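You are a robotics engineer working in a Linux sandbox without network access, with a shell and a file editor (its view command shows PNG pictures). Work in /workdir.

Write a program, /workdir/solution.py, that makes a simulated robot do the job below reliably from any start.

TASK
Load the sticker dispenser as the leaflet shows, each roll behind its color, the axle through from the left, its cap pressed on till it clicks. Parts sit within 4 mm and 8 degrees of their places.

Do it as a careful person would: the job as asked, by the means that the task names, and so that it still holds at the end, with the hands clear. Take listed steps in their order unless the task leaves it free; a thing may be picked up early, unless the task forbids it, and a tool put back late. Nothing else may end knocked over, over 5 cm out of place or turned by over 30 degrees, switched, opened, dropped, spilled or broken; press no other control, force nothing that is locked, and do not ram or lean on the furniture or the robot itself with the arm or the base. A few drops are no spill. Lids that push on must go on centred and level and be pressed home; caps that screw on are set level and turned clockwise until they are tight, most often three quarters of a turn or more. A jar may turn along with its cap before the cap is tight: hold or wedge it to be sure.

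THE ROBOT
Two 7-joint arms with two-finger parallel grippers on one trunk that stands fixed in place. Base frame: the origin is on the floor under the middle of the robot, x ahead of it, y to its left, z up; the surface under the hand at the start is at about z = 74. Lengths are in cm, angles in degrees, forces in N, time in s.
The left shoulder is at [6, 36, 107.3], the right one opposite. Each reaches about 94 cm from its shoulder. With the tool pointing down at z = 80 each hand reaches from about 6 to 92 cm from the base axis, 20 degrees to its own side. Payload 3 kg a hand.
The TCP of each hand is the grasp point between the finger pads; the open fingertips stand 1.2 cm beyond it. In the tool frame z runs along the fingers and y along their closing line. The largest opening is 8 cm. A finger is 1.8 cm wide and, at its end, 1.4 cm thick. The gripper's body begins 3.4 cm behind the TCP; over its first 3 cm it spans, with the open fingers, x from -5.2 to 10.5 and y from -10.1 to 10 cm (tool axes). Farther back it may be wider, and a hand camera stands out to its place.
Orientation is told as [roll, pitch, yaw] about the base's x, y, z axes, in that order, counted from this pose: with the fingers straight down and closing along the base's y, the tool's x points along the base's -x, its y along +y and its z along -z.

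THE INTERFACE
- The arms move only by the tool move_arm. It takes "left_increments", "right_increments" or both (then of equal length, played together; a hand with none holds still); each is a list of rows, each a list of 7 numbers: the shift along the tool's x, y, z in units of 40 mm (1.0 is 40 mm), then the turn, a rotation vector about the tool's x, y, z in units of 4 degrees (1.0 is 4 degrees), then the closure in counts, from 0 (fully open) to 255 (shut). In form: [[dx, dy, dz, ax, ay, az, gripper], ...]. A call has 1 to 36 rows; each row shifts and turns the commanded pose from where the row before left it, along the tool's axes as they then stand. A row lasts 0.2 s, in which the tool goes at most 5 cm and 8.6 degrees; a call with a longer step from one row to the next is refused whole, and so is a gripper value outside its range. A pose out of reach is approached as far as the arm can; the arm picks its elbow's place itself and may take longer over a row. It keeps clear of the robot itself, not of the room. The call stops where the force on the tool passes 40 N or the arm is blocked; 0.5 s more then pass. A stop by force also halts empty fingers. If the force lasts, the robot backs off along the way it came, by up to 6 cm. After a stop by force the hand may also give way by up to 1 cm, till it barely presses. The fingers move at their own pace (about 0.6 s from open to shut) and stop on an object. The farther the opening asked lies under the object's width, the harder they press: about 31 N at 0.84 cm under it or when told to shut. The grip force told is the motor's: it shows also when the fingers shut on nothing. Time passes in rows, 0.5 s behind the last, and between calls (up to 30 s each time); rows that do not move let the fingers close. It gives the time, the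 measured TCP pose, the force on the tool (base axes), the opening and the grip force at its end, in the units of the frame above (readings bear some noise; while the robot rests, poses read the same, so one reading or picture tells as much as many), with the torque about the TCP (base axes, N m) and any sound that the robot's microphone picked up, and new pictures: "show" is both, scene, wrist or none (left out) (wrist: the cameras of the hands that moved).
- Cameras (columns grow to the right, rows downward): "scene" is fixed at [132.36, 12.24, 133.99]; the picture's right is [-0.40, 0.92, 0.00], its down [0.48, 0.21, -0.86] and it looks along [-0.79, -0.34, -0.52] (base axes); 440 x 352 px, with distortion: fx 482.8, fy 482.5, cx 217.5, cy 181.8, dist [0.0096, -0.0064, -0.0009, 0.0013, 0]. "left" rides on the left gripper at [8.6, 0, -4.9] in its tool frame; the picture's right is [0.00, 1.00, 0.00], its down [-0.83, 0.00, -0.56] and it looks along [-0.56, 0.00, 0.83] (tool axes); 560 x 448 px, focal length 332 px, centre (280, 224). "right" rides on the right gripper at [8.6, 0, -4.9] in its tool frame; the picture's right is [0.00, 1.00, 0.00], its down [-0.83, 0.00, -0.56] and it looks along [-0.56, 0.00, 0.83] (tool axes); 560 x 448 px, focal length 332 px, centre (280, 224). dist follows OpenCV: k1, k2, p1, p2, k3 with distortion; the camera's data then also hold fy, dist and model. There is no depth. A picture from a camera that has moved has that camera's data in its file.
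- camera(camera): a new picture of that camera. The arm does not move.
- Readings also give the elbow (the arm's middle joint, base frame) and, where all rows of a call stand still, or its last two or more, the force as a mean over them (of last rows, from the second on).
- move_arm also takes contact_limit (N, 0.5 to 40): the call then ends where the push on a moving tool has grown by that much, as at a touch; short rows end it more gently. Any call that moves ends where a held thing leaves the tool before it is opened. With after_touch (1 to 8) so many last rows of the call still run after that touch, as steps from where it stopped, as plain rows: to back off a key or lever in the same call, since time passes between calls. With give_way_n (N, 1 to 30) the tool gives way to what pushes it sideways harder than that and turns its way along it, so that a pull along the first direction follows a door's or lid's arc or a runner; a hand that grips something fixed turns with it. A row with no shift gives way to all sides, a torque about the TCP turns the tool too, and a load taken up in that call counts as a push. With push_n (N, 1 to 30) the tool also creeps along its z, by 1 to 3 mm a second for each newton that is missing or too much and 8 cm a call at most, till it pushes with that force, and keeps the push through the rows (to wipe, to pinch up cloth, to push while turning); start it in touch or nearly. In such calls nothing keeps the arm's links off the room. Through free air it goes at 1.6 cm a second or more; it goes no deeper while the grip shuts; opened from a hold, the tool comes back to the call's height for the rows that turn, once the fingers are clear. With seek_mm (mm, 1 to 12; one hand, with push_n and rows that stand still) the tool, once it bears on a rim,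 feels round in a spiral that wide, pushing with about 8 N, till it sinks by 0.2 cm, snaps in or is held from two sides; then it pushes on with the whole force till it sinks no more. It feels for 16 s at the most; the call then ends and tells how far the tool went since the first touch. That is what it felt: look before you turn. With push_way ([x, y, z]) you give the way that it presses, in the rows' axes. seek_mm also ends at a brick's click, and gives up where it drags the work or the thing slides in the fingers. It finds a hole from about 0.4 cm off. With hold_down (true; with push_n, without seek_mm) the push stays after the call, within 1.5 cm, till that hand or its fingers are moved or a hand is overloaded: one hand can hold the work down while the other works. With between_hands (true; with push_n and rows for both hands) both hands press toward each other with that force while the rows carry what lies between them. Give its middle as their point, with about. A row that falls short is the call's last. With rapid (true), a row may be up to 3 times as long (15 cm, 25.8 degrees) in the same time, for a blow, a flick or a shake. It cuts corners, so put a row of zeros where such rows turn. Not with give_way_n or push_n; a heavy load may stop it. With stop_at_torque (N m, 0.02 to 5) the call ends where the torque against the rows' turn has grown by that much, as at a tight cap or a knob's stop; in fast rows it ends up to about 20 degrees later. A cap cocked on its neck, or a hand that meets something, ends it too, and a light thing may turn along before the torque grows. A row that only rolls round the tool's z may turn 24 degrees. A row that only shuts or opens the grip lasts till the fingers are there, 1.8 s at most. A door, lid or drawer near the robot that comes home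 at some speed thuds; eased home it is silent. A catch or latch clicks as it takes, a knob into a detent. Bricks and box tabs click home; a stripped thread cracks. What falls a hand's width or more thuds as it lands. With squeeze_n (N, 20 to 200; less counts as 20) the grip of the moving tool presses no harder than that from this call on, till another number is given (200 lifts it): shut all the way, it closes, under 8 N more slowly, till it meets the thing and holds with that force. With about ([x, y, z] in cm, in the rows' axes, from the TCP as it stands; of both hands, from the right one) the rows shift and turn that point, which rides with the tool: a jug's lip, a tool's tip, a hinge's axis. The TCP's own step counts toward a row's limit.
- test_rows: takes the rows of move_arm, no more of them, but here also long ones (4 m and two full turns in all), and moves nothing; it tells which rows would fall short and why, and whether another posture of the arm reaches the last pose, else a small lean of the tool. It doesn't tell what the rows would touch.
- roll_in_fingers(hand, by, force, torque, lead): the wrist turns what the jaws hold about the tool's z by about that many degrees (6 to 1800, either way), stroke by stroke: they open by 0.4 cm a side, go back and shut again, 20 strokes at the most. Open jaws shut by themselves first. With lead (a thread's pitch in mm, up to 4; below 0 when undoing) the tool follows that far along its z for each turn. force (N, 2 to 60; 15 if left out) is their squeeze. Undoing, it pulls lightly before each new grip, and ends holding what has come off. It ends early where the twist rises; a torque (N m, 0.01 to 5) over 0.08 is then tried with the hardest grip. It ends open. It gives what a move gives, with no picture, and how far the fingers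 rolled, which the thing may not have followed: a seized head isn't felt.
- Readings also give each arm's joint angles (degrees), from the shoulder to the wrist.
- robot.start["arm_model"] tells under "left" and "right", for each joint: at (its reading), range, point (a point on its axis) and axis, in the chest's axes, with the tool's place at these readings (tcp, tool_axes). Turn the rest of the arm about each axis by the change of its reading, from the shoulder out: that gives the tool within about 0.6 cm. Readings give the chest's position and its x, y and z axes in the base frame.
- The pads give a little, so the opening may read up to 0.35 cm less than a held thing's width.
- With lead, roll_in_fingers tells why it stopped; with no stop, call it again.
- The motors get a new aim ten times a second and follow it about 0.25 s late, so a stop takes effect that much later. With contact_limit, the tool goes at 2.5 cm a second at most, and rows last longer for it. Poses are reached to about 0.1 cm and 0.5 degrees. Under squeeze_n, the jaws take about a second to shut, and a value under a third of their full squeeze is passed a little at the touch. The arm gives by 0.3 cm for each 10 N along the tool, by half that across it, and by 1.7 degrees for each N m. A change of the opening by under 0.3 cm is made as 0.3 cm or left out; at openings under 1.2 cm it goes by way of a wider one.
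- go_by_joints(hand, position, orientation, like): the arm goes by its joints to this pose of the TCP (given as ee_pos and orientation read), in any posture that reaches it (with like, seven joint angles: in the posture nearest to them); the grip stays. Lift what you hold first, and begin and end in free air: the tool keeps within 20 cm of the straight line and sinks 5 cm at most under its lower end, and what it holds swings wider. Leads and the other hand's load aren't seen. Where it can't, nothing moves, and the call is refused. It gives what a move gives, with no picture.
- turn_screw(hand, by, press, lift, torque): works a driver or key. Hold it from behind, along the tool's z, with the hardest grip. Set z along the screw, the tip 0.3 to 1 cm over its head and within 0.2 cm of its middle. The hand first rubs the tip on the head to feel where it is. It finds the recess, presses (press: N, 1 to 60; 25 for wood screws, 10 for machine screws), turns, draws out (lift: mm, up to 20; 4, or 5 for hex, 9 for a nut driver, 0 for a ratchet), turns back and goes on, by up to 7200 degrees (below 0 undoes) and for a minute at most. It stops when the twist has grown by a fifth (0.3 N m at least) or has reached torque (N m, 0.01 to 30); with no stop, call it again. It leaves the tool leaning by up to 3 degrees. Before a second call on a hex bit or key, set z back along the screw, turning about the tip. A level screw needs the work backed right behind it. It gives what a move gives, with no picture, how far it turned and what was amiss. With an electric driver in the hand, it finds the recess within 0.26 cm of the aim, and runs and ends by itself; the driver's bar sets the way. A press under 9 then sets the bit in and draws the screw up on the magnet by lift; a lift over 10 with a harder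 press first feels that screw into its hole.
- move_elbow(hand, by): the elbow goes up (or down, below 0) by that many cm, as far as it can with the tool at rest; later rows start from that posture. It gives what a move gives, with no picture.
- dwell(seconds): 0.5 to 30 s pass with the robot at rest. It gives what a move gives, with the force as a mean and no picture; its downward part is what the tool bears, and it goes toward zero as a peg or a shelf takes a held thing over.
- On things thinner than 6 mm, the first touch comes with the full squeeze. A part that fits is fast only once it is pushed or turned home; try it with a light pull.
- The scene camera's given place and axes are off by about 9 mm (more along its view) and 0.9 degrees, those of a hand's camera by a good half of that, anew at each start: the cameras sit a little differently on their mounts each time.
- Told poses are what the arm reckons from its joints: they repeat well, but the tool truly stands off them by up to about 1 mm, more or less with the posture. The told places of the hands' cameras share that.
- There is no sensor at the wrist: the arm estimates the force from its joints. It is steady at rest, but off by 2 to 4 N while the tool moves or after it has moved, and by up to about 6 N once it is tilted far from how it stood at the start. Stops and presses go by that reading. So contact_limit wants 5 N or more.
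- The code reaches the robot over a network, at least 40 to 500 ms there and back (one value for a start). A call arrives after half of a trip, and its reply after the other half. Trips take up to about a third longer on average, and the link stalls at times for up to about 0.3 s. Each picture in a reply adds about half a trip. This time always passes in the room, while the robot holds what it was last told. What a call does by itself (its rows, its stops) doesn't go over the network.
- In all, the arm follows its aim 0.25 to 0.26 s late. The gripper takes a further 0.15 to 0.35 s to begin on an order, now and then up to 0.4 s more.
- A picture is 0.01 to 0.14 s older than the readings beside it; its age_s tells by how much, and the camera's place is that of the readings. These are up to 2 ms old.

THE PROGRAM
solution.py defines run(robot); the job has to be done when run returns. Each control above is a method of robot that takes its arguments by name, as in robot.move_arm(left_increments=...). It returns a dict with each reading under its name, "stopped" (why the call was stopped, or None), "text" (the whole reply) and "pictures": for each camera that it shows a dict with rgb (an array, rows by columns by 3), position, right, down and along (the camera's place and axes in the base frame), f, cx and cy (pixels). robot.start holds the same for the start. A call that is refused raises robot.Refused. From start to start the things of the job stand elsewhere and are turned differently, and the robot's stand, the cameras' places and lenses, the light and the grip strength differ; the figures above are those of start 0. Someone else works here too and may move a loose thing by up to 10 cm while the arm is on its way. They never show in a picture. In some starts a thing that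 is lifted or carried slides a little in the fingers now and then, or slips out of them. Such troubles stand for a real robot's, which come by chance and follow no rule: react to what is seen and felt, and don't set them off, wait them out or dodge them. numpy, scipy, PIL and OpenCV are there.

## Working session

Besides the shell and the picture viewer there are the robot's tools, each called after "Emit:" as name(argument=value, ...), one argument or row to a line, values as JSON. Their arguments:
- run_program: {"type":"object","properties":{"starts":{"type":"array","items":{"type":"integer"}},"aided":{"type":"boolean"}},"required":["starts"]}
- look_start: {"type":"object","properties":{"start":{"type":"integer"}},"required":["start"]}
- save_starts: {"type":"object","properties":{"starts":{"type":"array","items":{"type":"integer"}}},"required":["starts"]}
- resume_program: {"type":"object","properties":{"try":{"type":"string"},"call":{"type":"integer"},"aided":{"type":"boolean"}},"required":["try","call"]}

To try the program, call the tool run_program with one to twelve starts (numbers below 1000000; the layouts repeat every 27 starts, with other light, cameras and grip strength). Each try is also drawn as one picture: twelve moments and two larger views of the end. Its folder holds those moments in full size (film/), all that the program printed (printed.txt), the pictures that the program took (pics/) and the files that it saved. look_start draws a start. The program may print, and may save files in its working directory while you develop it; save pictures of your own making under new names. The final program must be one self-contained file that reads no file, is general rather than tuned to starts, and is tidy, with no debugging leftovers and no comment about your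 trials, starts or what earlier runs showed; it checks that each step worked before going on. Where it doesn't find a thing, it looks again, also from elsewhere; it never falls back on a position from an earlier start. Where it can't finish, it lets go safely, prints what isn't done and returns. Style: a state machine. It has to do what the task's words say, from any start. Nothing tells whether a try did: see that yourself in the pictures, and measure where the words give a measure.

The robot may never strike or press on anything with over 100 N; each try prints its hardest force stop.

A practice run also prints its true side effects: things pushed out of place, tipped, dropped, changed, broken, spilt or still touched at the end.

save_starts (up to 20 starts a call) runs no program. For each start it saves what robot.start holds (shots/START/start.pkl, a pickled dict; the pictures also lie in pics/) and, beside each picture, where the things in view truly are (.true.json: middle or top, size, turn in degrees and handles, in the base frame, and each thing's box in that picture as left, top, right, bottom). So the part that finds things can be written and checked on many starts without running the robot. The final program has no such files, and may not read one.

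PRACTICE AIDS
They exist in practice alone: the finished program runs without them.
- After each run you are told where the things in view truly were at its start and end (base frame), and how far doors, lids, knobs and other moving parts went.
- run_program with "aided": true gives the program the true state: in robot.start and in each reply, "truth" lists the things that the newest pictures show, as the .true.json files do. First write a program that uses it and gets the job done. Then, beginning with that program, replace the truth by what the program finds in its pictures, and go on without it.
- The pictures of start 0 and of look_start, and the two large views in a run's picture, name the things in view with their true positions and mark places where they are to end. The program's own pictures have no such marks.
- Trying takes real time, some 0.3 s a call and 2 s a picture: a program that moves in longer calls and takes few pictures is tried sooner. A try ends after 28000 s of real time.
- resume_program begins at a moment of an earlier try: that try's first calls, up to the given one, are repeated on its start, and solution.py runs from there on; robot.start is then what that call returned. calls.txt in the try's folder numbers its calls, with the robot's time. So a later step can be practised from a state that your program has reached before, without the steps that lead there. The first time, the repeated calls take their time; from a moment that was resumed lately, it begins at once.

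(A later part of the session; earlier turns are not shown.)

```bash
cd /workdir && cat src/g_job.py; cat src/z_dev.py; cat mk.sh lg.sh
```

```text
# For each hand: where its camera stands, the point of the table that it looks at, and its yaw.
OUTLOOKS = {"right": [((44, -20, 117), (47, -19), 0), ((60, -17, 116), (76, -17), 0), ((58, -22, 114), (60, 2), 80)],
            "left": [((44, 6, 117), (48, 2), -10), ((58, 12, 116), (75, 6), -20), ((52, 4, 115), (58, -26), -75)]}
# Where a part is tried when it catches: two offsets across its way, and the angle by which its leading end is raised.
NUDGES = [(reach * np.cos(angle), reach * np.sin(angle), 0) for reach, first in ((0.14, 0), (0.28, 0.5))
          for angle in (np.array([0, 2, 1, 3]) + first) * np.pi / 2]
DROOPS = [(0, 0, angle) for angle in (2, 4, -2, 6, 8, -4)] + [(0, aside, angle) for angle in (0, 3) for aside in span(0.3)]
PATIENCE = 12
PRESS = 32

State = enum.Enum("State", "SURVEY PLAN APPROACH GRASP CARRY BACK_UP INSERT PRESS RELEASE VERIFY "
                           "RECOVER PUT_BACK DRAG SEARCH SCAN STAND_CLEAR END")


class Job:
    """The state machine. Each state's method does one step, checks it, and returns the next state."""

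    def __init__(self, robot):
        self.robot, self.bench = robot, Bench()
        self.hands = [Hand(robot, "right", pointing(42, -28, 130)), Hand(robot, "left", pointing(42, 30, 130))]
        self.planner = Planner(self.bench, self.hands)
        self.views, self.lost = [], {}
        self.choice = self.site = None
        self.surveyed, self.clicked, self.setbacks = False, False, 0

    def run(self):
        state = State.SURVEY
        while state is not State.END and self.setbacks < 2 * PATIENCE:
            if self.setbacks >= PATIENCE and state in (State.SURVEY, State.PLAN, State.SCAN):
                state = State.STAND_CLEAR
            try:
                state = getattr(self, state.name.lower())()
            except (Setback, self.robot.Refused) as setback:
                print(f"Setback in {state.name}: {setback}")
                self.setbacks += 1
                state = State.RECOVER
        missing = [part.name for part in self.bench.parts if not part.seated]
        print("Not in place: " + ", ".join(missing) if missing else "The dispenser is loaded.")

    # Moving about and looking.

    def travel(self, hand, goal):
        if within(hand.aim, goal, 3, 15):
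            return hand.slide(goal)
        for route in self.planner.routes(hand, goal):
            with contextlib.suppress(self.robot.Refused):
                for stop in route:
                    hand.swing(*stop)
                return
        hand.feel(raised(hand.aim, 5))
        raise Setback(f"there is no free way for the {hand.side} arm")

    def park(self, hand):
        if apart(hand.aim, hand.park)[0] > 1:
            self.travel(hand, hand.park)

    def get_clear(self):
        """Takes both hands out from among the things."""
        helper = self.planner.other(self.choice.hand)
        try:
            helper.withdraw()
            self.park(helper)
        finally:
            self.choice.hand.withdraw()

    def look_from(self, hand, pose):
        self.park(self.planner.other(hand))
        self.travel(hand, pose)
        if hand.opening < 8:
            hand.grip(8)
        return hand.look()

    def look_round(self):
        """Pictures of the whole bench, each time from a little elsewhere."""
        aside = turn(Z, 100 * self.setbacks)[:3, 0] * 5 * (self.setbacks > 0)
        return [self.look_from(hand, outlook(eye + aside, (*target, self.bench.level) + 2 * aside, yaw))
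                for hand in self.hands for eye, target, yaw in OUTLOOKS[hand.side]]

    def tick_off(self, part):
        self.bench.seat(part)
        self.setbacks = 0

    def lose(self, thing, pose):
        self.lost[thing], thing.pose = pose, None

    def sight(self, thing, view):
        if not self.bench.track(thing, view):
            self.lose(thing, thing.pose)
            raise Setback(f"the {thing.name} is not where it should be")

    def holding(self):
        gap, width = self.choice.hand.gap, self.choice.grasp.width
        return abs(gap - width) < min(0.5, 0.7 * width)

    def check_grip(self):
        if not self.holding():
            raise Setback(f"the {self.choice.part.name} is not in the fingers")

    def let_go(self, opening):
        part, hand = self.choice.part, self.choice.hand
        hand.grip(opening)
        hand.load, part.hand, part.pose = None, None, hand.pose @ part.pose

    def tool_poses(self):
        """The way of the tool for the part as it lies in the fingers."""
        choice = self.choice
        return choice.site @ choice.placing.way @ choice.placing.seat @ inverse(choice.part.pose)

    def lead_in(self, start, end, leeway):
        """Leads the part from start to end, feeling about where it catches. Tells whether it got there."""
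        hand = self.choice.hand
        along, length = unit(where(end) - where(start)), apart(start, end)[0]
        across = np.array([np.cross(along, end[:3, 1]), end[:3, 1]])
        hand.trail.append(start)
        for *aside, angle in [(0, 0, 0)] + (DROOPS if self.choice.placing is self.bench.axle.fitting else NUDGES):
            def nudged(pose):
                return shift(*where(pose) + aside @ across) @ turn(np.cross(along, Z), angle) @ attitude(pose)

            hand.settle(nudged(start))
            missing = hand.feel(nudged(end))
            self.check_grip()
            if missing < leeway:
                return True
            start = shift(*-min(missing + 0.8, length) * along) @ end
            hand.slide(nudged(start), 0.5)
        return False

    # The states.

    def survey(self):
        bench = self.bench
        for hand in self.hands:
            hand.slide(raised(hand.aim, max(1, 108 - where(hand.aim)[2])))
        self.views += self.look_round()
        for hand in self.hands:
            if not calibrate_on_fingers(hand, [view for view in self.views if view.hand is hand]):
                raise Setback(f"the {hand.side} camera does not show the fingers")
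        bench.clear()
        for thing in bench.things:
            if thing is bench.axle:
                bench.lay_out(self.views)
            if not bench.find(thing, self.views):
                raise Setback(f"the {thing.name} is not to be seen")
            if thing is bench.frame:
                calibrate(bench, self.views, (10, 8, 6, 4, 3, 2, 2))
            if thing is bench.axle:
                bench.add_cradle()
        calibrate(bench, self.views, (3, 2, 2, 1.5))
        self.surveyed, self.setbacks = True, 0
        return State.PLAN

    def due(self):
        """The part whose turn it is."""
        bench = self.bench
        if not bench.parts[0].seated and (self.site is None or not within(self.site, bench.frame.pose, 1.5, 6)):
            return bench.frame
        return next((part for part in bench.parts if not part.seated), None)

    def plan(self):
        bench, planner = self.bench, self.planner
        if self.due() is bench.frame:
            self.site = planner.site()
            if self.site is None:
                return State.DRAG
        part = self.due()
        if part is None:
            return State.STAND_CLEAR
        site = self.site if part is bench.frame else bench.frame.pose
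        self.choice = planner.choose(part, part.fitting, site[None])
        if not self.choice:
            self.choice, self.setbacks = planner.turning(part), self.setbacks + 1
        return State.APPROACH if self.choice else State.DRAG

    def approach(self):
        choice = self.choice
        view = self.look_from(choice.hand, lookout(choice.hand, raised(choice.pick, HOVER)))
        self.sight(choice.part, view)
        return State.PLAN if self.bench.is_reversed(choice.part, [view]) else State.GRASP

    def grasp(self):
        choice = self.choice
        part, hand, grasp, pick = choice.part, choice.hand, choice.grasp, choice.pick
        threaded = choice.placing.backing and part.is_at(self.bench.way_in(part))
        self.travel(hand, raised(pick, HOVER))
        hand.grip(grasp.opening)
        hand.trail = [raised(pick, LIFT)]
        hand.advance(pick)
        hand.settle(pick)
        if where(pick)[2] - fingertips(np.degrees(np.arccos(-pick[2, 2] * 0.9999))) < self.bench.level + 0.18:
            hand.feel(raised(pick, -1.5))
        hand.grip(0)
        choice.origin, hand.load, part.hand, part.pose = pick @ inverse(grasp.pose), part, hand, inverse(grasp.pose)
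        self.check_grip()
        if threaded:
            hand.trail = list(self.tool_poses()[:-1])
        hand.withdraw()
        self.check_grip()
        return State.CARRY

    def carry(self):
        choice, bench = self.choice, self.bench
        if self.assembling():
            self.travel(choice.hand, lookout(choice.hand, self.tool_poses()[0]))
            self.check_grip()
            view = choice.hand.look()
            bench.regauge(choice.part, view)
            self.sight(bench.frame, view)
            choice.site = bench.frame.pose
        self.travel(choice.hand, self.tool_poses()[0])
        self.check_grip()
        return State.BACK_UP if choice.placing.backing else State.INSERT

    def assembling(self):
        return self.choice.placing is self.choice.part.fitting and self.choice.part is not self.bench.frame

    def back_up(self):
        hand, backing = self.choice.hand, self.choice.placing.backing
        helper = self.planner.other(hand)
        above, behind, against = self.choice.site @ backing.ways[self.choice.backing]
        hand.slide(self.tool_poses()[-3])
        helper.grip(backing.opening)
        self.travel(helper, above)
        helper.advance(behind)
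        helper.advance(against, 0.5)
        return State.INSERT

    def insert(self):
        part, hand, bench = self.choice.part, self.choice.hand, self.bench
        *_, start, end = self.tool_poses()
        pressed = self.choice.placing is bench.cap.fitting
        if pressed:
            end = shift(*0.2 * self.choice.site[:3, 0]) @ end
        hand.advance(start)
        hand.sounds.clear()
        if not self.lead_in(start, end, 0.3 if self.assembling() else 0.9):
            raise Setback(f"the {part.name} does not go in")
        if self.choice.placing is bench.bar.fitting:
            before = part.pose
            bench.regauge(part, hand.look())
            if not within(before, part.pose, 0.5, 4):
                raise Setback("the guide bar has caught on its pins")
        return State.PRESS if pressed else State.RELEASE

    def press(self):
        """Squeezes the cap onto the axle between the two hands, harder and harder till it clicks."""
        hand, onward = self.choice.hand, self.choice.site[:3, 0]
        helper = self.planner.other(hand)

        def close_in(by, helper_by):
            move(self.robot, {hand: shift(*-by * onward) @ hand.aim, helper: shift(*helper_by * onward) @ helper.aim}, 1)

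        for _ in range(20):
            close_in(0.12, 0.12)
            if hand.sounds or max(np.linalg.norm([hand.force, helper.force], axis=1)) > PRESS:
                break
        close_in(-0.2, -0.5)
        self.check_grip()
        self.clicked = bool(hand.sounds)
        if not self.clicked:
            raise Setback("the cap does not click")
        return State.RELEASE

    def release(self):
        hand = self.choice.hand
        self.let_go(self.choice.placing.play)
        self.choice.part.pose = self.choice.site @ self.choice.placing.seat
        hand.trail = [raised(hand.aim, HOVER)]
        self.get_clear()
        return State.VERIFY

    def verify(self):
        part, hand, bench = self.choice.part, self.choice.hand, self.bench
        if not any(self.choice.placing is placing for placing in (part.fitting, *part.turnings)):
            self.lose(part, part.pose)
            return State.SEARCH
        view = self.look_from(hand, lookout(hand, hand.aim))
        if not self.assembling():
            self.sight(part, view)
            return State.PLAN
        self.sight(bench.frame, view)
        if not bench.sits(part, view):
            raise Setback(f"the {part.name} is not to be seen in its place")
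        self.tick_off(part)
        return State.PLAN

    def recover(self):
        """Gets the hands out into free air, and decides how to go on."""
        if not self.choice:
            for hand in self.hands:
                hand.withdraw()
            return State.SEARCH if self.surveyed else State.SURVEY
        part, hand = self.choice.part, self.choice.hand
        hand.grip(hand.opening)
        if hand.load and not self.holding():
            if hand.gap > 0.2 and apart(hand.pose @ part.pose, self.choice.origin)[0] > 1:
                hand.feel(raised(hand.aim, self.bench.level + 2 - where(hand.aim)[2]))
            self.let_go(self.choice.grasp.opening if hand.gap > 0.2 else 0)
            self.lose(part, part.pose)
            hand.trail = [raised(hand.aim, max(1, self.bench.level + 16 - where(hand.aim)[2]))]
        elif not hand.load and part.pose is not None:
            self.lose(part, part.pose)
        self.get_clear()
        if not hand.load:
            return State.SEARCH
        self.choice.tries += 1
        return State.PUT_BACK if self.lost or self.choice.tries > 1 else State.CARRY

    def put_back(self):
        choice, hand = self.choice, self.choice.hand
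        end = choice.origin @ inverse(choice.part.pose)
        self.travel(hand, raised(end, LIFT))
        if not self.lead_in(raised(end, LIFT), end, 0.9):
            hand.feel(end)
        self.let_go(choice.grasp.opening)
        self.lose(choice.part, choice.part.pose)
        hand.withdraw()
        return State.SEARCH

    def drag(self):
        """Puts the fingertips on a part that cannot be taken where it lies, and draws it out into the open."""
        part, self.choice = self.due(), None
        dragging = self.planner.dragging(part)
        if not dragging:
            self.lose(part, part.pose)
            raise Setback(f"there is no way to take the {part.name}")
        hand, start, end = dragging
        self.park(self.planner.other(hand))
        self.travel(hand, raised(start, HOVER))
        self.lose(part, part.pose)
        self.setbacks += 1
        hand.grip(0)
        hand.advance(raised(start, -1.5), np.inf)
        hand.slide(raised(hand.aim, -0.2))
        hand.feel(shift(*where(end) - where(start)) @ hand.aim)
        hand.trail = [raised(hand.aim, HOVER)]
        hand.withdraw()
        return State.SEARCH

    def search(self):
        """Looks from several sides at the place where a lost part is thought to be."""
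        if not self.lost:
            return State.PLAN
        bench, part = self.bench, min(self.lost, key=self.bench.in_order.index)
        spot = where(self.lost[part])
        views = [self.look_from(hand, pose) for hand, pose in self.planner.vantages(spot)] or self.look_round()
        if bench.locate(part, views, self.lost[part], bench.ground(0.6, spot, 16)) < BEYOND_DOUBT:
            part.pose = None
            return State.SCAN
        del self.lost[part]
        if np.linalg.norm((where(part.pose) - spot)[:2]) > 11:
            self.lose(part, part.pose)
            self.setbacks += 1
        elif part is not bench.frame and part.is_at(bench.way_in(part)[-1:]) and (self.clicked or part is not bench.cap):
            self.tick_off(part)
        return State.SEARCH

    def scan(self):
        """Looks over the whole bench for where to search next."""
        part = min(self.lost, key=self.bench.in_order.index)
        self.setbacks += 1
        self.bench.locate(part, self.look_round(), self.lost[part], self.bench.ground(0.6))
        self.lose(part, part.pose)
        return State.SEARCH

    def stand_clear(self):
        for hand in self.hands:
            hand.withdraw()
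        if any(hand.load for hand in self.hands):
            self.put_back()
        for hand in self.hands:
            self.park(hand)
        return State.END


def run(robot):
    Job(robot).run()


import pickle,time,traceback,builtins
np.set_printoptions(suppress=True,precision=2,linewidth=220)
LOG=open('log.txt','w');REC=[];LAST={}
def log(*a): builtins.print(*a,file=LOG,flush=True)
def print(*a): builtins.print(*[str(x)[:150] for x in a]);log('##',*a)
class Spy:
    def __init__(s,r): s.r=r;s.start=r.start;s.Refused=r.Refused;s.n=0
    def __getattr__(s,k):
        def call(**a):
            try: r=getattr(s.r,k)(**a)
            except s.Refused as e: log('  REFUSED',k,str(e)[:200]);raise
            s.n+=1
            if k=='camera': LAST.update(truth=r.get('truth',[]),pic=r['pictures'][a['camera']],n=s.n)
            elif k!='dwell':
                for h in ('left','right'):
                    if h+'_increments' in a or a.get('hand')==h:
                        log(f'  {s.n}',k[:2],h[0],r['time_s'],r[h+'_ee_pos'],'F',r[h+'_wrist_force'],'g',r[h+'_finger_gap'],[round(v) for v in r[h+'_joint angles']] if k[0]=='g' else '',(r['stopped'] or '').replace('the force on the tool changed by as much as was asked','TOUCH').replace('; the commanded pose is now the measured one','').replace("; the commanded pose now lies on the row's line",'').replace('stopped in ','')[:90],r.get('heard') or '')
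            return r
        return call
_look=Hand.look
def look(h):
    v=_look(h);v.raw=dict(pic={k:x for k,x in LAST['pic'].items() if k!='rgb'},truth=LAST['truth'],gap=v.gap,side=h.side,n=LAST['n']);cv2.imwrite('p%d.png'%LAST['n'],LAST['pic']['rgb'][...,::-1]);return v
Hand.look=look
def _wrap(cls,name):
    f=getattr(cls,name)
    def g(self,*a,**k):
        t=time.process_time()
        try: return f(self,*a,**k)
        finally:
            c=self.choice
            if name=='plan' and c and c.origin is None and c.part.pose is not None: log('PLANNED',c.part.name,c.hand.side,'' if c.placing is c.part.fitting else 'turn%s'%[k for k,t in enumerate(c.part.turnings) if t is c.placing],[g is c.grasp for g in c.placing.grasps].index(True),where(c.pick),'->',where(c.site),round(float(heading(c.site))),'%.0fs'%(time.process_time()-t))
    setattr(cls,name,lambda self,*a,**k:(log(name.upper()),LAST.update(state=name,job=self),g(self,*a,**k))[2])
for st in State:
    if st is not State.END: _wrap(Job,st.name.lower())
WORD={'frame':'frame','left plate':'plate','right plate':'plate','axle':'dispenser axle','cap':'cap','guide bar':'bar','leaflet':'leaflet',**{c+' roll':c for c in BAYS}}
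def _err(thing,view,truth=None):
    T=[t for t in truth or view.raw['truth'] if WORD[thing.name] in t['name']]
    if thing.pose is None: return 'none '+str([(t['centre'],t['yaw'],t['tilt']) for t in T])
    P=thing.placed(view)@shift(0,0,3*(thing.name=='frame'))
    if not T: return 'at %s %.1f tilt %.1f'%(where(P),heading(P),np.degrees(np.arcsin(P[2,0])))
    t=min(T,key=lambda t:np.linalg.norm(t['centre']-where(P)))
    return 'err %s yaw %.1f tilt %.1f/%s'%(P[:3,:3].T@(where(P)-t['centre']),(heading(P)-t['yaw']+45)%90-45,np.degrees(np.arcsin(np.clip(P[2,0],-1,1))),t.get('tilt'))
def _state(b): return dict(level=b.level,solids=[vars(s) for s in (b.holders,b.bounds,b.margins)],things=[(t.pose,t.hand and t.hand.side,getattr(t,'seated',0)) for t in b.things],hands={h.side:(h.mount.pose,h.table_colour) for h in LAST['job'].hands},state=LAST['state'])
_refit=Bench.refit
def refit(b,thing,poses,view,slack,*a):
    st=_state(b);p0=thing.pose;e0=_err(thing,view) if thing.hand else '';m=_refit(b,thing,poses,view,slack,*a)
    d=inverse(p0)@thing.pose
    log('TRACK',len(REC),LAST['state'][:4],thing.name,'held' if thing.hand else '','%.2f'%thing.mark,'moved',where(d),np.degrees(rotvec(d)).round(1),_err(thing,view),'PRIOR '+e0 if e0 else '')
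    REC.append(dict(st,name=thing.name,views=[view.raw],result=thing.pose,mark=thing.mark,slack=slack))
    return m
Bench.refit=refit
_slid=Bench.regauge
def slid(b,p,v):
    st=_state(b);p0=p.pose;e0=_err(p,v);p.mark=0;_slid(b,p,v)
    log('HELD',len(REC),LAST['state'][:4],p.name,'%.2f'%p.mark,e0);REC.append(dict(st,name=p.name,views=[v.raw],result=p.pose,mark=p.mark,slack=IN_FINGERS))
    if p.pose is not p0: log('## SLID',p.name,'%.2f %.0f'%apart(p0,p.pose),_err(p,v),'PRIOR',e0)
Bench.regauge=slid
DROPS={'left plate':1,'right plate':1};STOP='green roll'
_carry=Job.carry;DROPPED=collections.Counter()
def _drop(job):
    c=job.choice;h=c.hand
    if 'rng' not in LAST: LAST['rng']=np.random.default_rng(int(sum(job.robot.start['left_ee_pos'])*100+job.robot.start['pictures']['left']['rgb'].sum()))
    rng=LAST['rng'];DROPPED[c.part]+=1
    if DROPPED[c.part]<=1+(c.part.name=='cap') and rng.random()<DROPS.get(c.part.name,0):
        goal=job.tool_poses()[0];t=max(0,rng.uniform(-.5,.3))
        j=h.joints*(1-t)+t*h.kinematics.solve(goal);p=h.kinematics.forward(j)[0] if t else raised(h.aim,-rng.uniform(1,7))
        job.travel(h,p) if t else h.slide(p)
        log('## DROP',c.part.name,round(t,2),where(p))
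        v=unit(where(goal)-where(c.origin))*[1,1,0]*4*t*(1-t)*rng.random()*8+(t==0)*5*Z+rng.normal(size=3)*[.5,.5,0]
        h.opening=min(8,c.grasp.width+1.2);h.slide(shift(*v)@p,np.linalg.norm(v)/4+1e-3);h.grip(0)
        raise Setback('dropped')
    return _carry(job)
Job.carry=_drop
_due=Job.due
Job.due=lambda j:(lambda p:None if p and p.name==STOP else p)(_due(j))
_locate=Bench.locate
def locate(b,thing,views,last,spots):
    st=_state(b);t=time.process_time();m=_locate(b,thing,views,last,spots);T=[t for v in views for t in v.raw['truth']]
    log('LOCATE',len(REC),thing.name,len(views),'%.2f'%m,str(b.dbg).replace('np.float64(','').replace(')',''),_err(thing,views[-1],T)[:150],where(thing.pose))
    scan=LAST['state']=='scan'
    REC.append(dict(st,name=thing.name,views=[v.raw for v in views],result=thing.pose,mark=m,middle=(65,-5) if scan else where(last),last=last,reach=50 if scan else 16))
    return m
Bench.locate=locate
_run=run
def run(robot):
    try: _run(Spy(robot))
    except Exception: builtins.print(traceback.format_exc()[-900:]);log('## CRASH')
    pickle.dump(REC,open('rec.pkl','wb'))
cd /workdir; cat src/a_geom.py src/b_shapes.py src/c_vision.py src/d_bench.py src/e_plan.py src/f_hand.py src/g_job.py $([ "$1" = final ] || echo src/z_dev.py) > solution.py; python -c "import ast;ast.parse(open('solution.py').read())"
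for d in runs/$1*/; do echo "== $d"; grep -E "${3:-TRACK|##|row |PLANNED|REFUSED|snap|LOCATE}" $d/log.txt | sed 's/(.* hand)//; s/  */ /g' | cut -c1-${2:-150}; done
```

```bash
cd /workdir && ls runs | tail -20 && sh lg.sh 028_161 170 'TRACK|##|row |PLANNED|REFUSED|snap|LOCATE|DRAG' && sh lg.sh 028_162 170 'TRACK|##|row |PLANNED|REFUSED|snap|LOCATE|DRAG'
```

```text
025_start151
025_start152
025_start153
025_start154
025_start155
025_start156
025_start157
025_start158
025_start159
025_start160
026_start155
027_start153
028_start161
028_start162
028_start163
028_start164
028_start165
028_start166
028_start167
028_start168
== runs/028_161*/
== runs/028_162*/grep: runs/028_161*//log.txt: No such file or directory
grep: runs/028_162*//log.txt: No such file or directory
```

```bash
cd /workdir && sh lg.sh 028_start161 170 'TRACK|##|row |PLANNED|REFUSED|snap|LOCATE|DRAG' && sh lg.sh 028_start162 170 'TRACK|##|row |PLANNED|REFUSED|snap|LOCATE|DRAG'
```

```text
== runs/028_start161/
PLANNED frame left 1 [82.28 7.09 76.56] -> [60. 4. 73.96] -90 2s
TRACK 0 appr frame 0.48 moved [ 0.12 -0.16 -0. ] [0. 0. 0.1] err [ 0.19 -0.09 -0.04] yaw -0.1 tilt -0.0/0 
 40 mo l 67.6 [61.4, 4.02, 76.91] F [0.3, 1.0, -12.0] g 4.8 row 22 : TOUCH, as far along as the tool got 
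TRACK 1 veri frame 0.47 moved [-0.03 -0.09 -0. ] [0. 0. 0.] err [ 0.17 -0.09 -0.04] yaw 0.0 tilt -0.0/0 
PLANNED left plate left 0 [71.14 23.23 80.76] -> [59.91 4.03 73.96] -90 0s
TRACK 2 appr left plate 0.51 moved [ 0.18 -0.24 0. ] [0. 0. 0.2] err [ 0.05 -0.1 -0.04] yaw -0.1 tilt -0.0/0 
## DROP left plate 0.29 [68.7 17.87 92.05]
## Setback in CARRY: dropped
LOCATE 3 left plate 4 0.43 [0.43, 0.02, 0.15, 0.13, 0.08, [0.43, 0.26, 0.35, 0.22]] err [0.11 0.01 0. ] yaw 1.7 tilt 62.6/79 [67.56 14.43 76.4 ]
DRAG
 85 mo l 142.6 [67.21, 14.36, 77.69] F [0.3, 0.7, 0.5] g 0.0 row 21 : TOUCH, as far along as the tool got 
LOCATE 4 left plate 4 0.38 [0.38, 0.14, 0.17, 0.2, 0.09, [0.38, 0.21, 0.37, 0.14]] err [ 0.06 -0.01 0.03] yaw 9.3 tilt 85.1/85 [66. 15.04 75.16]
DRAG
 109 mo l 195.6 [64.44, 18.5, 76.09] F [-0.2, 1.1, 0.8] g 0.0 row 21 : TOUCH, as far along as the tool got 
 111 mo l 198.7 [61.75, 20.52, 75.99] F [-0.6, 0.4, 0.1] g 0.88 row 8 : the force on the tool passed its limit at 46 N (the readings are from a 
## Setback in DRAG: stopped in row 8 : the force on the tool passed its limit at 46 N (the readings are from after the stop); the commanded pose is now the measured one
LOCATE 5 left plate 4 0.42 [0.42, 0.16, 0.13, 0.32, 0.1, [0.42, 0.27, 0.41, 0.21]] err [ 0.06 -0.06 0.01] yaw 10.1 tilt 85.2/92 [63.45 16.74 74.56]
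DRAG
 133 mo l 244.7 [62.82, 17.24, 76.21] F [1.0, 0.8, 2.1] g 0.0 row 21 : TOUCH, as far along as the tool got 
LOCATE 6 left plate 4 0.43 [0.4, 0.22, 0.2, 0.43, 0.08, [0.39, 0.11, 0.37, 0.16]] err [-0.04 -0.01 -0.01] yaw -10.3 tilt 90.0/90 [62.28 17.7 74.16]
DRAG
 157 mo l 297.8 [61.68, 18.26, 75.9] F [-0.1, 1.2, 0.5] g 0.0 row 21 : TOUCH, as far along as the tool got 
LOCATE 7 left plate 4 0.46 [0.42, 0.04, 0.14, 0.46, 0.17, [0.41, 0.15, 0.38, 0.2]] err [-0.04 -0.09 0.05] yaw 25.6 tilt 90.0/90 [59.76 21.99 74.16]
PLANNED left plate left turn[] 0 [59.76 21.99 75.16] -> [63. 33. 73.96] 90 1s
TRACK 8 appr left plate 0.45 moved [-0. 0.14 -0.13] [0.1 0. 0. ] err [-0.04 0.05 -0.07] yaw 40.4 tilt 90.0/90 
 187 mo l 351.8 [59.73, 21.82, 75.27] F [-1.6, 0.1, 1.6] g 7.99 row 3 : TOUCH, as far along as the tool got 
LOCATE 9 left plate 2 0.45 [0.42, 0.41, 0.08, 0.45, 0.0, [0.38, 0.15, 0.35, 0.13]] err [-0.04 0.11 0.01] yaw 34.5 tilt 90.0/90 [63.06 32.89 74.16]
DRAG
 208 mo l 389.3 [63.34, 32.27, 75.62] F [-0.2, 2.2, -0.1] g 0.0 row 21 : TOUCH, as far along as the tool got 
LOCATE 10 left plate 2 0.44 [0.41, 0.03, 0.09, 0.44, 0.0, [0.4, 0.15, 0.4, 0.11]] err [-0.04 -0.07 -0.01] yaw 20.8 tilt 90.0/90 [68.03 32.87 74.16]
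## Not in place: left plate, right plate, green roll, yellow roll, red roll, axle, cap, guide bar
== runs/028_start162/
PLANNED frame right 0 [ 56.98 -27.89 76.57] -> [46. -4. 73.97] 90 7s
TRACK 0 appr frame 0.47 moved [-0.02 0. -0. ] [ 0. 0. -0.1] err [-0.03 0.1 -0.03] yaw 0.2 tilt -0.0/0 
TRACK 1 veri frame 0.49 moved [ 0.06 -0.01 -0. ] [ 0. 0. -0.1] err [-0.04 -0.01 -0.03] yaw -0.1 tilt -0.0/0 
PLANNED left plate right 0 [ 77.96 -16.23 80.77] -> [46.01 -3.94 73.97] 90 0s
TRACK 2 appr left plate 0.43 moved [ 0.05 -0.05 0. ] [ 0. -0. -0.6] err [-0.02 0.07 -0.03] yaw 0.0 tilt 0.0/0 
## DROP left plate 0.06 [ 76.2 -14.72 92.72]
## Setback in CARRY: dropped
LOCATE 3 left plate 4 0.59 [0.59, 0.02, 0.28, 0.09, 0.17, [0.59, 0.29, 0.34, 0.22]] err [-0.1 0.07 -0.05] yaw -0.3 tilt -0.0/0 [77.39 -6.19 77.65]
PLANNED left plate right 0 [77.39 -6.19 80.15] -> [46.01 -3.94 73.97] 90 0s
TRACK 4 appr left plate 0.41 moved [0.09 0.02 0. ] [ 0. -0. 0.] err [-0.01 0.09 -0.05] yaw -0.2 tilt -0.0/0 
## Setback in CARRY: stopped : the held thing left the tool; the commanded pose is now the measured one
LOCATE 5 left plate 4 0.12 [0.0, 0.02, 0.12, 0.05, 0.1, [0.11, 0.12, 0.12, 0.09]] err [ -0.01 -11.67 0.03] yaw -0.2 tilt 0.0/0 [ 61.8 -14.34 78.27]
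LOCATE 6 left plate 6 0.30 [0.3, 0.01, 0.19, 0.06, 0.1, [0.28, 0.25, 0.28, 0.28]] err [-18.56 -1.79 -13.61] yaw 4.0 tilt -20.3/0 [ 63.3 -36.14 75.33]
LOCATE 7 left plate 3 0.11 [0.0, 0.11, 0.0, 0.04, 0.07, [0.15, 0.0, 0.0, 0.14]] err [-18.86 -1.63 -13.75] yaw 2.2 tilt -21.9/0 [ 64.05 -36.76 74.81]
LOCATE 8 left plate 6 0.28 [0.0, 0.28, 0.15, 0.07, 0.1, [0.34, 0.32, 0.33, 0.33]] err [-16.74 -3.21 -14.69] yaw 4.0 tilt -28.7/0 [ 63.9 -35.82 75.65]
LOCATE 9 left plate 4 0.16 [0.0, 0.1, 0.0, 0.0, 0.16, [0.14, 0.07, 0.1, 0.09]] err [ 9.51 29.04 2.85] yaw 5.8 tilt -0.1/0 [44.39 -6. 81.19]
LOCATE 10 left plate 6 0.35 [0.0, 0.35, 0.27, 0.06, 0.08, [0.25, 0.31, 0.31, 0.29]] err [-16.43 -14.52 1.52] yaw 3.9 tilt -28.6/0 [ 63.39 -35.06 76.3 ]
LOCATE 11 left plate 4 0.18 [0.0, 0.1, 0.0, 0.04, 0.18, [0.15, 0.09, 0.1, 0.13]] err [ 9.39 29.05 2.38] yaw 5.7 tilt -0.2/0 [44.42 -6.07 80.96]
LOCATE 12 left plate 6 0.26 [0.26, 0.2, 0.15, 0.06, 0.08, [0.31, 0.38, 0.37, 0.32]] err [ 13.41 -12.52 -34.61] yaw 3.9 tilt 41.3/0 [ 40.68 -36.57 73.43]
LOCATE 13 left plate 3 0.15 [0.0, 0.15, 0.0, 0.0, 0.0, [0.3, 0.36, 0.0, 0.0]] err [ 17.53 -29.78 19.72] yaw 4.0 tilt 25.7/0 [ 40.39 -36.92 72.09]
LOCATE 14 left plate 6 0.40 [0.35, 0.4, 0.15, 0.0, 0.1, [0.44, 0.45, 0.0, 0.0]] err [ 12.75 -35.36 13.64] yaw 4.1 tilt 43.5/0 [ 40.8 -37.94 72.14]
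LOCATE 15 left plate 3 0.25 [0.25, 0.0, 0.1, 0.0, 0.0, [0.21, 0.24, 0.27, 0.24]] err [-17.98 -5.7 13.29] yaw 4.0 tilt -23.6/0 [ 61.46 -35.31 77.19]
LOCATE 16 left plate 6 0.33 [0.33, 0.0, 0.21, 0.0, 0.08, [0.33, 0.32, 0.32, 0.32]] err [ 16.94 8.93 -18.66] yaw 4.0 tilt 26.5/0 [ 53.97 -33.96 78.15]
LOCATE 17 left plate 4 0.27 [0.27, 0.12, 0.11, 0.0, 0.08, [0.27, 0.3, 0.23, 0.26]] err [-1.84 -1.49 10.33] yaw -5.5 tilt 45.6/0 [ 63.32 -13.57 75.74]
LOCATE 18 left plate 6 0.22 [0.0, 0.22, 0.19, 0.0, 0.08, [0.28, 0.26, 0.29, 0.32]] err [17.58 19.82 5.71] yaw 4.1 tilt 25.1/0 [ 54.21 -34.72 77.61]
LOCATE 19 left plate 4 0.30 [0.3, 0.13, 0.0, 0.0, 0.01, [0.3, 0.25, 0.22, 0.24]] err [ 0.82 11.06 4.29] yaw 0.3 tilt -46.4/0 [ 61.52 -15.43 78.13]
LOCATE 20 left plate 6 0.20 [0.0, 0.2, 0.15, 0.06, 0.09, [0.27, 0.26, 0.25, 0.28]] err [18.61 -5.48 19.12] yaw 4.5 tilt 19.2/0 [ 54.35 -35.06 77.63]
LOCATE 21 left plate 3 0.16 [0.0, 0.09, 0.16, 0.04, 0.06, [0.15, 0.13, 0.15, 0.0]] err [22.82 11.05 0.03] yaw -3.4 tilt 0.0/0 [ 58.76 -36.31 78.27]
LOCATE 22 left plate 6 0.40 [0.34, 0.4, 0.15, 0.0, 0.11, [0.32, 0.34, 0.32, 0.34]] err [ 17.71 -18.75 -5.65] yaw 4.0 tilt 23.0/0 [ 54.69 -34.23 78.25]
LOCATE 23 left plate 4 0.28 [0.28, 0.11, 0.09, 0.03, 0.07, [0.28, 0.23, 0.23, 0.28]] err [ 0.96 7.9 -10.57] yaw 0.7 tilt -51.5/0 [ 60.18 -15.35 77.85]
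LOCATE 24 left plate 6 0.32 [0.32, 0.3, 0.12, 0.05, 0.09, [0.32, 0.33, 0.29, 0.29]] err [ 17.18 -16.15 -17.84] yaw 3.9 tilt 25.8/0 [ 50.04 -33.74 78.5 ]
LOCATE 25 left plate 4 0.31 [0.31, 0.12, 0.11, 0.0, 0.14, [0.32, 0.24, 0.22, 0.27]] err [ -1.01 -16.11 2.53] yaw -0.1 tilt 52.5/0 [ 57.09 -16.33 78.91]
## Not in place: left plate, right plate, green roll, yellow roll, red roll, axle, cap, guide bar
```

```bash
cd /workdir && sh lg.sh 028_start164 170 'TRACK|##|row |PLANNED|REFUSED|snap|LOCATE|DRAG' && sh lg.sh 028_start168 170 'TRACK|##|row |PLANNED|REFUSED|snap|LOCATE|DRAG'
```

```text
== runs/028_start164/
PLANNED frame right 0 [ 60.36 -21.75 76.5 ] -> [ 54. -20. 73.9] -15 5s
TRACK 0 appr frame 0.57 moved [ 0.07 -0.01 0. ] [ 0. -0. 0.] err [ 0.16 -0.04 -0.1 ] yaw -0.1 tilt 0.0/0 
TRACK 1 veri frame 0.58 moved [0.02 0.01 0. ] [ 0. -0. 0.2] err [ 0.12 0.03 -0.1 ] yaw 0.2 tilt 0.0/0 
PLANNED left plate right 0 [ 74.26 -11.93 80.7 ] -> [ 54.02 -20. 73.9 ] -15 0s
TRACK 2 appr left plate 0.47 moved [-0.04 -0.07 0. ] [ 0. -0. -0.3] err [-0.2 -0.05 -0.1 ] yaw -0.1 tilt 0.0/0 
## DROP left plate 0.05 [ 73.6 -11.91 92.66]
## Setback in CARRY: dropped
LOCATE 3 left plate 4 0.33 [0.33, 0.02, 0.11, 0.19, 0.18, [0.33, 0.11, 0.32, 0.24]] err [-0.12 -0.03 0.02] yaw -0.6 tilt -68.8/111 [ 77.16 -11.64 75.6 ]
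LOCATE 4 left plate 6 0.24 [0.0, 0.02, 0.24, 0.09, 0.17, [0.23, 0.22, 0.13, 0.23]] err [-20.46 0.1 2.89] yaw 3.6 tilt -0.0/0 [ 66.67 -32.04 78.2 ]
LOCATE 5 left plate 3 0.34 [0.34, 0.22, 0.3, 0.08, 0.15, [0.36, 0.34, 0.36, 0.33]] err [-21.87 -3.54 2.31] yaw 0.1 tilt -4.8/0 [ 70.67 -33.79 76.7 ]
PLANNED left plate right turn[] 0 [ 70.65 -32.7 78.61] -> [ 75. -27. 73.9] 0 1s
TRACK 6 appr left plate 0.22 moved [-0.88 -0.04 -0.81] [ 0.3 -3. -0.1] err [-22.62 -3.62 2.72] yaw -2.9 tilt -4.8/0 
## Setback in GRASP: the left plate is not in the fingers
LOCATE 7 left plate 3 0.42 [0.35, 0.0, 0.42, 0.06, 0.26, [0.38, 0.37, 0.38, 0.35]] err [-21.56 3.31 0.1 ] yaw -2.3 tilt -0.0/0 [ 70.63 -33.39 78.2 ]
PLANNED left plate right turn[] 0 [ 70.74 -32.4 79.03] -> [ 75. -27. 73.9] 0 1s
TRACK 8 appr left plate 0.07 moved [0. 0. 0.] [-0. 0. -0.] err [-21.56 3.31 0.1 ] yaw -2.3 tilt -0.0/0 
## Setback in APPROACH: the left plate is not where it should be
LOCATE 9 left plate 3 0.36 [0.36, 0.33, 0.31, 0.06, 0.28, [0.36, 0.32, 0.3, 0.33]] err [-21.38 3.42 1.1 ] yaw -2.3 tilt -2.8/0 [ 70.69 -33.25 78.14]
PLANNED left plate right turn[] 0 [ 70.88 -32.24 80.08] -> [ 75. -27. 73.9] 0 1s
TRACK 10 appr left plate 0.17 moved [-0.6 0.49 0.01] [0.5 0.3 9.1] err [-21.09 7.34 0.93] yaw -11.4 tilt -2.8/0 
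## Setback in GRASP: the left plate is not in the fingers
LOCATE 11 left plate 3 0.37 [0.37, 0.27, 0.34, 0.0, 0.26, [0.38, 0.34, 0.37, 0.36]] err [-20.57 -8.51 0.84] yaw -2.2 tilt -9.9/0 [ 71.96 -33.47 74.73]
DRAG
LOCATE 12 left plate 3 0.35 [0.34, 0.29, 0.33, 0.06, 0.35, [0.29, 0.18, 0.15, 0.3]] err [-14.83 -2.86 -10.84] yaw -10.9 tilt 0.3/0 [ 52.56 -18.27 81.02]
LOCATE 13 left plate 4 0.32 [0.32, 0.13, 0.26, 0.05, 0.16, [0.32, 0.27, 0.28, 0.3]] err [ -0.4 -12.94 5.82] yaw 0.2 tilt 38.2/0 [ 55.55 -10.69 77.69]
LOCATE 14 left plate 6 0.38 [0.38, 0.12, 0.23, 0.18, 0.12, [0.37, 0.38, 0.38, 0.39]] err [-16.68 -6.41 -11.94] yaw -5.6 tilt -31.7/0 [ 70.54 -32.97 76.17]
LOCATE 15 left plate 3 0.35 [0.35, 0.15, 0.29, 0.07, 0.26, [0.35, 0.32, 0.35, 0.35]] err [-21.7 0.65 2.3 ] yaw -2.7 tilt 2.3/0 [ 69.49 -33.42 78.01]
## Not in place: left plate, right plate, green roll, yellow roll, red roll, axle, cap, guide bar
== runs/028_start168/
PLANNED frame right 0 [ 62.59 -23.37 76.69] -> [44. -4. 74.09] 90 8s
TRACK 0 appr frame 0.47 moved [-0.04 0.07 -0. ] [ 0. 0. -0.3] err [0.04 0. 0.09] yaw -0.3 tilt -0.0/0 
TRACK 1 veri frame 0.43 moved [ 0.12 0.01 -0. ] [ 0. 0. -0.4] err [0.02 0.01 0.09] yaw -0.4 tilt -0.0/0 
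PLANNED left plate right 0 [ 72.44 -10.67 80.89] -> [43.99 -3.88 74.09] 90 0s
TRACK 2 appr left plate 0.52 moved [-0.1 0.04 -0. ] [-0. -0. -0.1] err [ 0.04 -0.03 0.09] yaw 0.3 tilt 0.0/0 
## DROP left plate 0.16 [68.26 -8.37 92.83]
## Setback in CARRY: dropped
LOCATE 3 left plate 4 0.21 [0.0, 0.04, 0.16, 0.21, 0.17, [0.19, 0.16, 0.18, 0.15]] err [-1.21 -0.09 0.29] yaw 24.5 tilt 90.0/70 [69.51 -6.69 74.29]
LOCATE 4 left plate 6 0.36 [0.36, 0.04, 0.21, 0.13, 0.1, [0.36, 0.14, 0.32, 0.21]] err [-0.1 0.02 -0.04] yaw -1.1 tilt 69.2/70 [69.28 -6.71 75.42]
LOCATE 5 left plate 4 0.43 [0.43, 0.43, 0.27, 0.24, 0.23, [0.43, 0.21, 0.35, 0.22]] err [-0.16 0.01 -0.01] yaw 0.8 tilt 70.0/70 [69.27 -6.71 75.35]
DRAG
 117 mo r 189.2 [68.94, -6.41, 76.98] F [-1.5, -0.5, 1.1] g 0.0 row 21 : TOUCH, as far along as the tool got 
LOCATE 6 left plate 4 0.41 [0.41, 0.19, 0.18, 0.35, 0.29, [0.41, 0.24, 0.31, 0.2]] err [-0.08 0.03 -0.09] yaw 4.6 tilt 84.8/85 [68.4 -6.11 74.43]
DRAG
 137 mo r 228.8 [68.45, -6.04, 76.06] F [-0.4, -0.1, 2.0] g 0.0 row 21 : TOUCH, as far along as the tool got 
LOCATE 7 left plate 4 0.42 [0.42, 0.42, 0.17, 0.39, 0.28, [0.42, 0.19, 0.34, 0.22]] err [ 0.12 -0.05 -0.1 ] yaw -23.5 tilt -89.6/90 [67.52 -5.68 74.09]
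DRAG
 157 mo r 268.0 [68.24, -5.45, 75.56] F [-1.3, 1.0, 1.8] g 0.0 row 21 : TOUCH, as far along as the tool got 
LOCATE 8 left plate 4 0.43 [0.43, 0.08, 0.18, 0.32, 0.22, [0.43, 0.22, 0.36, 0.2]] err [-0.12 0.04 -0.08] yaw 20.0 tilt 89.6/90 [62.79 -3.99 74.08]
DRAG
 177 mo r 307.7 [62.88, -4.4, 75.56] F [1.7, 0.9, 2.1] g 0.0 row 21 : TOUCH, as far along as the tool got 
LOCATE 9 left plate 4 0.46 [0.46, 0.05, 0.15, 0.4, 0.15, [0.46, 0.22, 0.34, 0.19]] err [-0.11 0.01 -0.09] yaw 17.2 tilt 89.6/90 [57.89 -3.92 74.09]
DRAG
 197 mo r 346.2 [58.01, -4.3, 75.55] F [0.5, 1.0, 1.1] g 0.0 row 21 : TOUCH, as far along as the tool got 
LOCATE 10 left plate 4 0.37 [0.37, 0.02, 0.14, 0.35, 0.11, [0.37, 0.2, 0.34, 0.19]] err [-0.1 0.07 -0.12] yaw -25.2 tilt 89.2/90 [62.84 -3.87 74.1 ]
## Not in place: left plate, right plate, green roll, yellow roll, red roll, axle, cap, guide bar
```

```bash
cd /workdir && grep -B8 -A6 "held thing left" runs/028_start162/log.txt | cut -c1-170 | head -30; for s in 163 165 166 167; do sh lg.sh 028_start$s 150 '##|PLANNED|LOCATE|DRAG|HELD' | grep -v "frame"; done
```

```text
  84 mo r 155.8 [77.33, -6.14, 80.05] F [1.3, 0.6, 1.9] g 7.96   
  85 mo r 156.8 [77.38, -6.26, 80.24] F [1.3, 1.2, -1.7] g 7.96   
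  86 mo r 157.8 [77.22, -6.2, 80.09] F [1.1, 0.6, 1.7] g 7.96   
  87 mo r 158.8 [77.33, -6.14, 80.26] F [-0.3, 1.7, 0.7] g 7.96   
  88 mo r 160.7 [77.31, -6.16, 80.22] F [-0.3, 1.7, 0.8] g 7.0   
  89 mo r 162.7 [77.3, -6.19, 89.2] F [2.1, -0.3, -1.2] g 7.0   
  90 mo r 163.9 [77.24, -6.23, 92.11] F [1.8, 2.3, -0.1] g 7.0   
CARRY
  91 go r 165.7 [72.1, -4.5, 92.22] F [0.7, -1.6, -2.0] g 4.36 [25, 40, 1, 83, -4, 54, -125] stopped (right hand): the held thing left the tool thud
## Setback in CARRY: stopped (right hand): the held thing left the tool; the commanded pose is now the measured one
RECOVER
  93 mo r 168.1 [72.13, -4.32, 92.4] F [-0.3, -1.1, -0.1] g 0.0   
  94 mo r 169.1 [72.13, -4.32, 92.4] F [-0.3, -1.1, -0.2] g 0.0   
  95 mo r 170.1 [72.11, -4.36, 93.43] F [1.8, 0.1, -0.2] g 0.0   
SEARCH
  96 go r 174.7 [65.02, -4.28, 97.07] F [2.0, 1.9, 0.0] g 0.0 [28, 30, -1, 90, 4, 66, 26]  
== runs/028_start163/
PLANNED left plate right 0 [75.02 -2.18 80.9 ] -> [ 61.08 -15.29 74.1 ] -8 7s
## DROP left plate 0 [74.98 -2.1 89.68]
## Setback in CARRY: dropped
LOCATE 1 left plate 4 0.43 [0.4, 0.03, 0.11, 0.43, 0.12, [0.39, 0.18, 0.33, 0.1]] err [ 0.1 0.07 -0.02] yaw 1.8 tilt 90.0/90 [ 82.23 -13.16 74.3 ]
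LOCATE 2 left plate 3 0.43 [0.39, 0.39, 0.25, 0.43, 0.21, [0.39, 0.18, 0.38, 0.09]] err [0.1 0.05 0. ] yaw 44.6 tilt 90.0/90 [ 82.24 -13.14 74.3 ]
PLANNED left plate right turn[] 0 [ 82.24 -13.14 75.3 ] -> [39. 3. 74.1] 90 1s
## Setback in INSERT: stopped in row 14 : the held thing left the tool; the commanded pose is now the measured one
LOCATE 4 left plate 4 0.49 [0.46, 0.46, 0.1, 0.49, 0.13, [0.45, 0.23, 0.42, 0.13]] err [ 0.1 -0.03 -0.02] yaw -44.9 tilt 90.0/90 [39.5 3.36 74.3 ]
PLANNED left plate right 11 [37.7 5.37 75.59] -> [ 61.08 -15.29 74.1 ] -8 0s
HELD 6 carr left plate 0.36 err [ 0.01 0.03 -0.08] yaw -0.3 tilt 46.0/134
PLANNED right plate right 0 [79.49 -1.69 80.9 ] -> [ 61.08 -15.23 74.09] -8 0s
## DROP right plate 0.04 [79.17 -1.97 92.79]
## Setback in CARRY: dropped
LOCATE 11 right plate 3 0.35 [0.35, 0.03, 0.17, 0.23, 0.11, [0.35, 0.22, 0.3, 0.22]] err [-0.13 -0.05 0.01] yaw 0.3 tilt -76.0/78 [81.54 6.26 75.42]
PLANNED right plate left turn[] 0 [81.42 6.39 76.51] -> [57. 6. 74.1] -90 1s
LOCATE 13 right plate 4 0.37 [0.37, 0.37, 0.13, 0.37, 0.15, [0.37, 0.19, 0.32, 0.18]] err [ 0.01 -0.05 -0.05] yaw -39.9 tilt 89.7/90 [57.15 5.96 74.21
PLANNED right plate right 10 [54.47 5.7 75.51] -> [ 61.08 -15.23 74.09] -8 0s
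HELD 15 carr right plate 0.36 err [ 0.05 -0.05 -0.06] yaw -0.5 tilt 46.2/133
## Setback in INSERT: the right plate does not go in
HELD 17 carr right plate 0.33 err [ 0.77 -0.07 0.21] yaw 0.4 tilt 45.8/148
## SLID right plate 0.71 13 err [ 0.06 -0.06 0.07] yaw 0.3 tilt 33.1/148 PRIOR err [ 0.77 -0.07 0.21] yaw 0.4 tilt 45.8/148
## Not in place: green roll, yellow roll, red roll, axle, cap, guide bar
== runs/028_start165/
PLANNED left plate right 0 [ 72.02 -13.4 80.79] -> [ 56.06 -22.06 73.99] 165 0s
## Setback in GRASP: stopped in row 4 : the held thing left the tool; the commanded pose is now the measured one
LOCATE 3 left plate 4 0.71 [0.67, 0.07, 0.71, 0.0, 0.1, [0.65, 0.14, 0.3, 0.2]] err [ 0.02 -0.05 -0.01] yaw 0.3 tilt 0.0/0 [ 72.01 -13.35 78.29]
PLANNED left plate right 0 [ 72.01 -13.35 80.79] -> [ 56.06 -22.06 73.99] 165 0s
## DROP left plate 0 [ 71.97 -13.36 90. ]
## Setback in CARRY: dropped
LOCATE 5 left plate 4 0.71 [0.71, 0.05, 0.52, 0.08, 0.1, [0.71, 0.32, 0.37, 0.2]] err [ 0.02 -0. 0.05] yaw 0.4 tilt 4.3/4 [ 72.29 -12.3 78.35]
PLANNED left plate right 4 [ 72.47 -12.31 80.85] -> [ 56.06 -22.06 73.99] 165 0s
HELD 7 carr left plate 0.33 err [ 0.01 -0.01 -0.05] yaw -0.0 tilt 0.0/0
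PLANNED right plate right 4 [ 76.53 -13.67 80.79] -> [ 56.04 -22.06 73.98] 165 0s
## DROP right plate 0 [ 76.49 -13.59 86.46]
## Setback in CARRY: dropped
LOCATE 12 right plate 4 0.70 [0.66, 0.02, 0.7, 0.04, 0.18, [0.64, 0.26, 0.33, 0.24]] err [-0.05 0.05 -0.01] yaw 0.3 tilt 0.0/0 [ 76.45 -13.36 78.29]
PLANNED right plate right 4 [ 76.45 -13.36 80.79] -> [ 56.04 -22.06 73.98] 165 0s
HELD 14 carr right plate 0.32 err [-0.04 0.03 -0.05] yaw -0.3 tilt -0.0/0
## Not in place: green roll, yellow roll, red roll, axle, cap, guide bar
== runs/028_start166/
PLANNED left plate right 0 [ 73.55 -22.78 80.83] -> [ 46. -10.05 74.03] 90 0s
## DROP left plate 0 [ 73.45 -22.79 86.22]
## Setback in CARRY: dropped
LOCATE 5 left plate 4 0.69 [0.63, 0.04, 0.69, 0.0, 0.23, [0.63, 0.23, 0.32, 0.18]] err [0.01 0.08 0.03] yaw 0.2 tilt -0.0/0 [ 73.48 -22.67 78.33]
PLANNED left plate right 0 [ 73.48 -22.67 80.83] -> [ 46. -10.05 74.03] 90 0s
HELD 7 carr left plate 0.40 err [-0.09 -0.04 -0.08] yaw 0.0 tilt -0.3/0
PLANNED right plate right 0 [ 78.05 -23.31 80.83] -> [ 45.98 -10.04 74.02] 90 0s
## DROP right plate 0 [ 77.9 -23.38 85.83]
## Setback in CARRY: dropped
LOCATE 12 right plate 4 0.36 [0.36, 0.03, 0.13, 0.27, 0.24, [0.36, 0.22, 0.36, 0.24]] err [ 0.16 -0.06 -0.08] yaw 0.1 tilt 86.0/94 [ 82.86 -24.89 74.6
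PLANNED right plate right 8 [ 80.39 -24. 75.85] -> [ 45.98 -10.04 74.02] 90 0s
## Setback in CARRY: stopped : the held thing left the tool; the commanded pose is now the measured one
LOCATE 14 right plate 4 0.38 [0.35, 0.06, 0.17, 0.38, 0.2, [0.35, 0.17, 0.34, 0.13]] err [ 0.03 -0.05 0.04] yaw 5.7 tilt 90.0/90 [68.1 -8.77 74.23]
PLANNED right plate right 8 [ 65.91 -10.35 75.24] -> [ 45.98 -10.04 74.02] 90 0s
HELD 16 carr right plate 0.27 err [ 0.25 -0.05 0.09] yaw -19.4 tilt 89.8/94
## Setback in INSERT: the right plate does not go in
HELD 18 carr right plate 0.33 err [ 0.28 -0.06 0.1 ] yaw 14.9 tilt 89.8/93
## Setback in INSERT: the right plate does not go in
LOCATE 20 right plate 4 0.39 [0.36, 0.36, 0.17, 0.39, 0.25, [0.35, 0.19, 0.35, 0.11]] err [ 0.03 0.09 -0.01] yaw 20.4 tilt 90.0/90 [68.15 -8.68 74.23]
PLANNED right plate right 9 [70.33 -7.09 75.47] -> [ 45.96 -10.05 74.02] 90 0s
HELD 22 carr right plate 0.40 err [ 0.03 -0.02 0.05] yaw 1.1 tilt 70.1/70
## Not in place: green roll, yellow roll, red roll, axle, cap, guide bar
== runs/028_start167/
PLANNED left plate right 0 [ 80.11 -10.12 80.89] -> [43.92 0.04 74.09] 90 0s
## DROP left plate 0.08 [77.67 -8.11 92.95]
## Setback in CARRY: dropped
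LOCATE 3 left plate 4 0.59 [0.59, 0.02, 0.28, 0.1, 0.0, [0.59, 0.21, 0.24, 0.21]] err [0.03 0.04 0.01] yaw 0.3 tilt 0.1/0 [ 77.16 -10.73 77.71]
PLANNED left plate right 0 [ 77.16 -10.73 80.21] -> [43.92 0.04 74.09] 90 0s
HELD 5 carr left plate 0.32 err [-0.04 0.02 0. ] yaw -0.4 tilt -0.2/0
PLANNED right plate right 2 [ 84.61 -10.38 80.89] -> [43.91 0.07 74.09] 89 0s
## DROP right plate 0 [ 84.56 -10.38 90.21]
## Setback in CARRY: dropped
LOCATE 10 right plate 2 0.57 [0.52, 0.03, 0.57, 0.1, 0.0, [0.52, 0.19, 0.3, 0.24]] err [-0.03 -0.02 0.09] yaw -0.6 tilt 0.0/0 [ 84.47 -11.62 78.39]
PLANNED right plate right 1 [ 84.47 -11.62 80.89] -> [43.91 0.07 74.09] 89 0s
HELD 12 carr right plate 0.35 err [-0.13 0.07 0.08] yaw 0.2 tilt -0.3/0
## SLID right plate 0.49 9 err [ 0.34 0.06 -0.02] yaw 0.2 tilt -8.8/0 PRIOR err [-0.13 0.07 0.08] yaw 0.2 tilt -0.3/0
## Setback in INSERT: the right plate does not go in
HELD 14 carr right plate 0.40 err [ 0.27 0.07 -0.09] yaw 0.4 tilt 0.0/8
## SLID right plate 0.38 8 err [-0.1 0.07 0.02] yaw 0.3 tilt 8.3/8 PRIOR err [ 0.27 0.07 -0.09] yaw 0.4 tilt 0.0/8
## Not in place: green roll, yellow roll, red roll, axle, cap, guide bar
```

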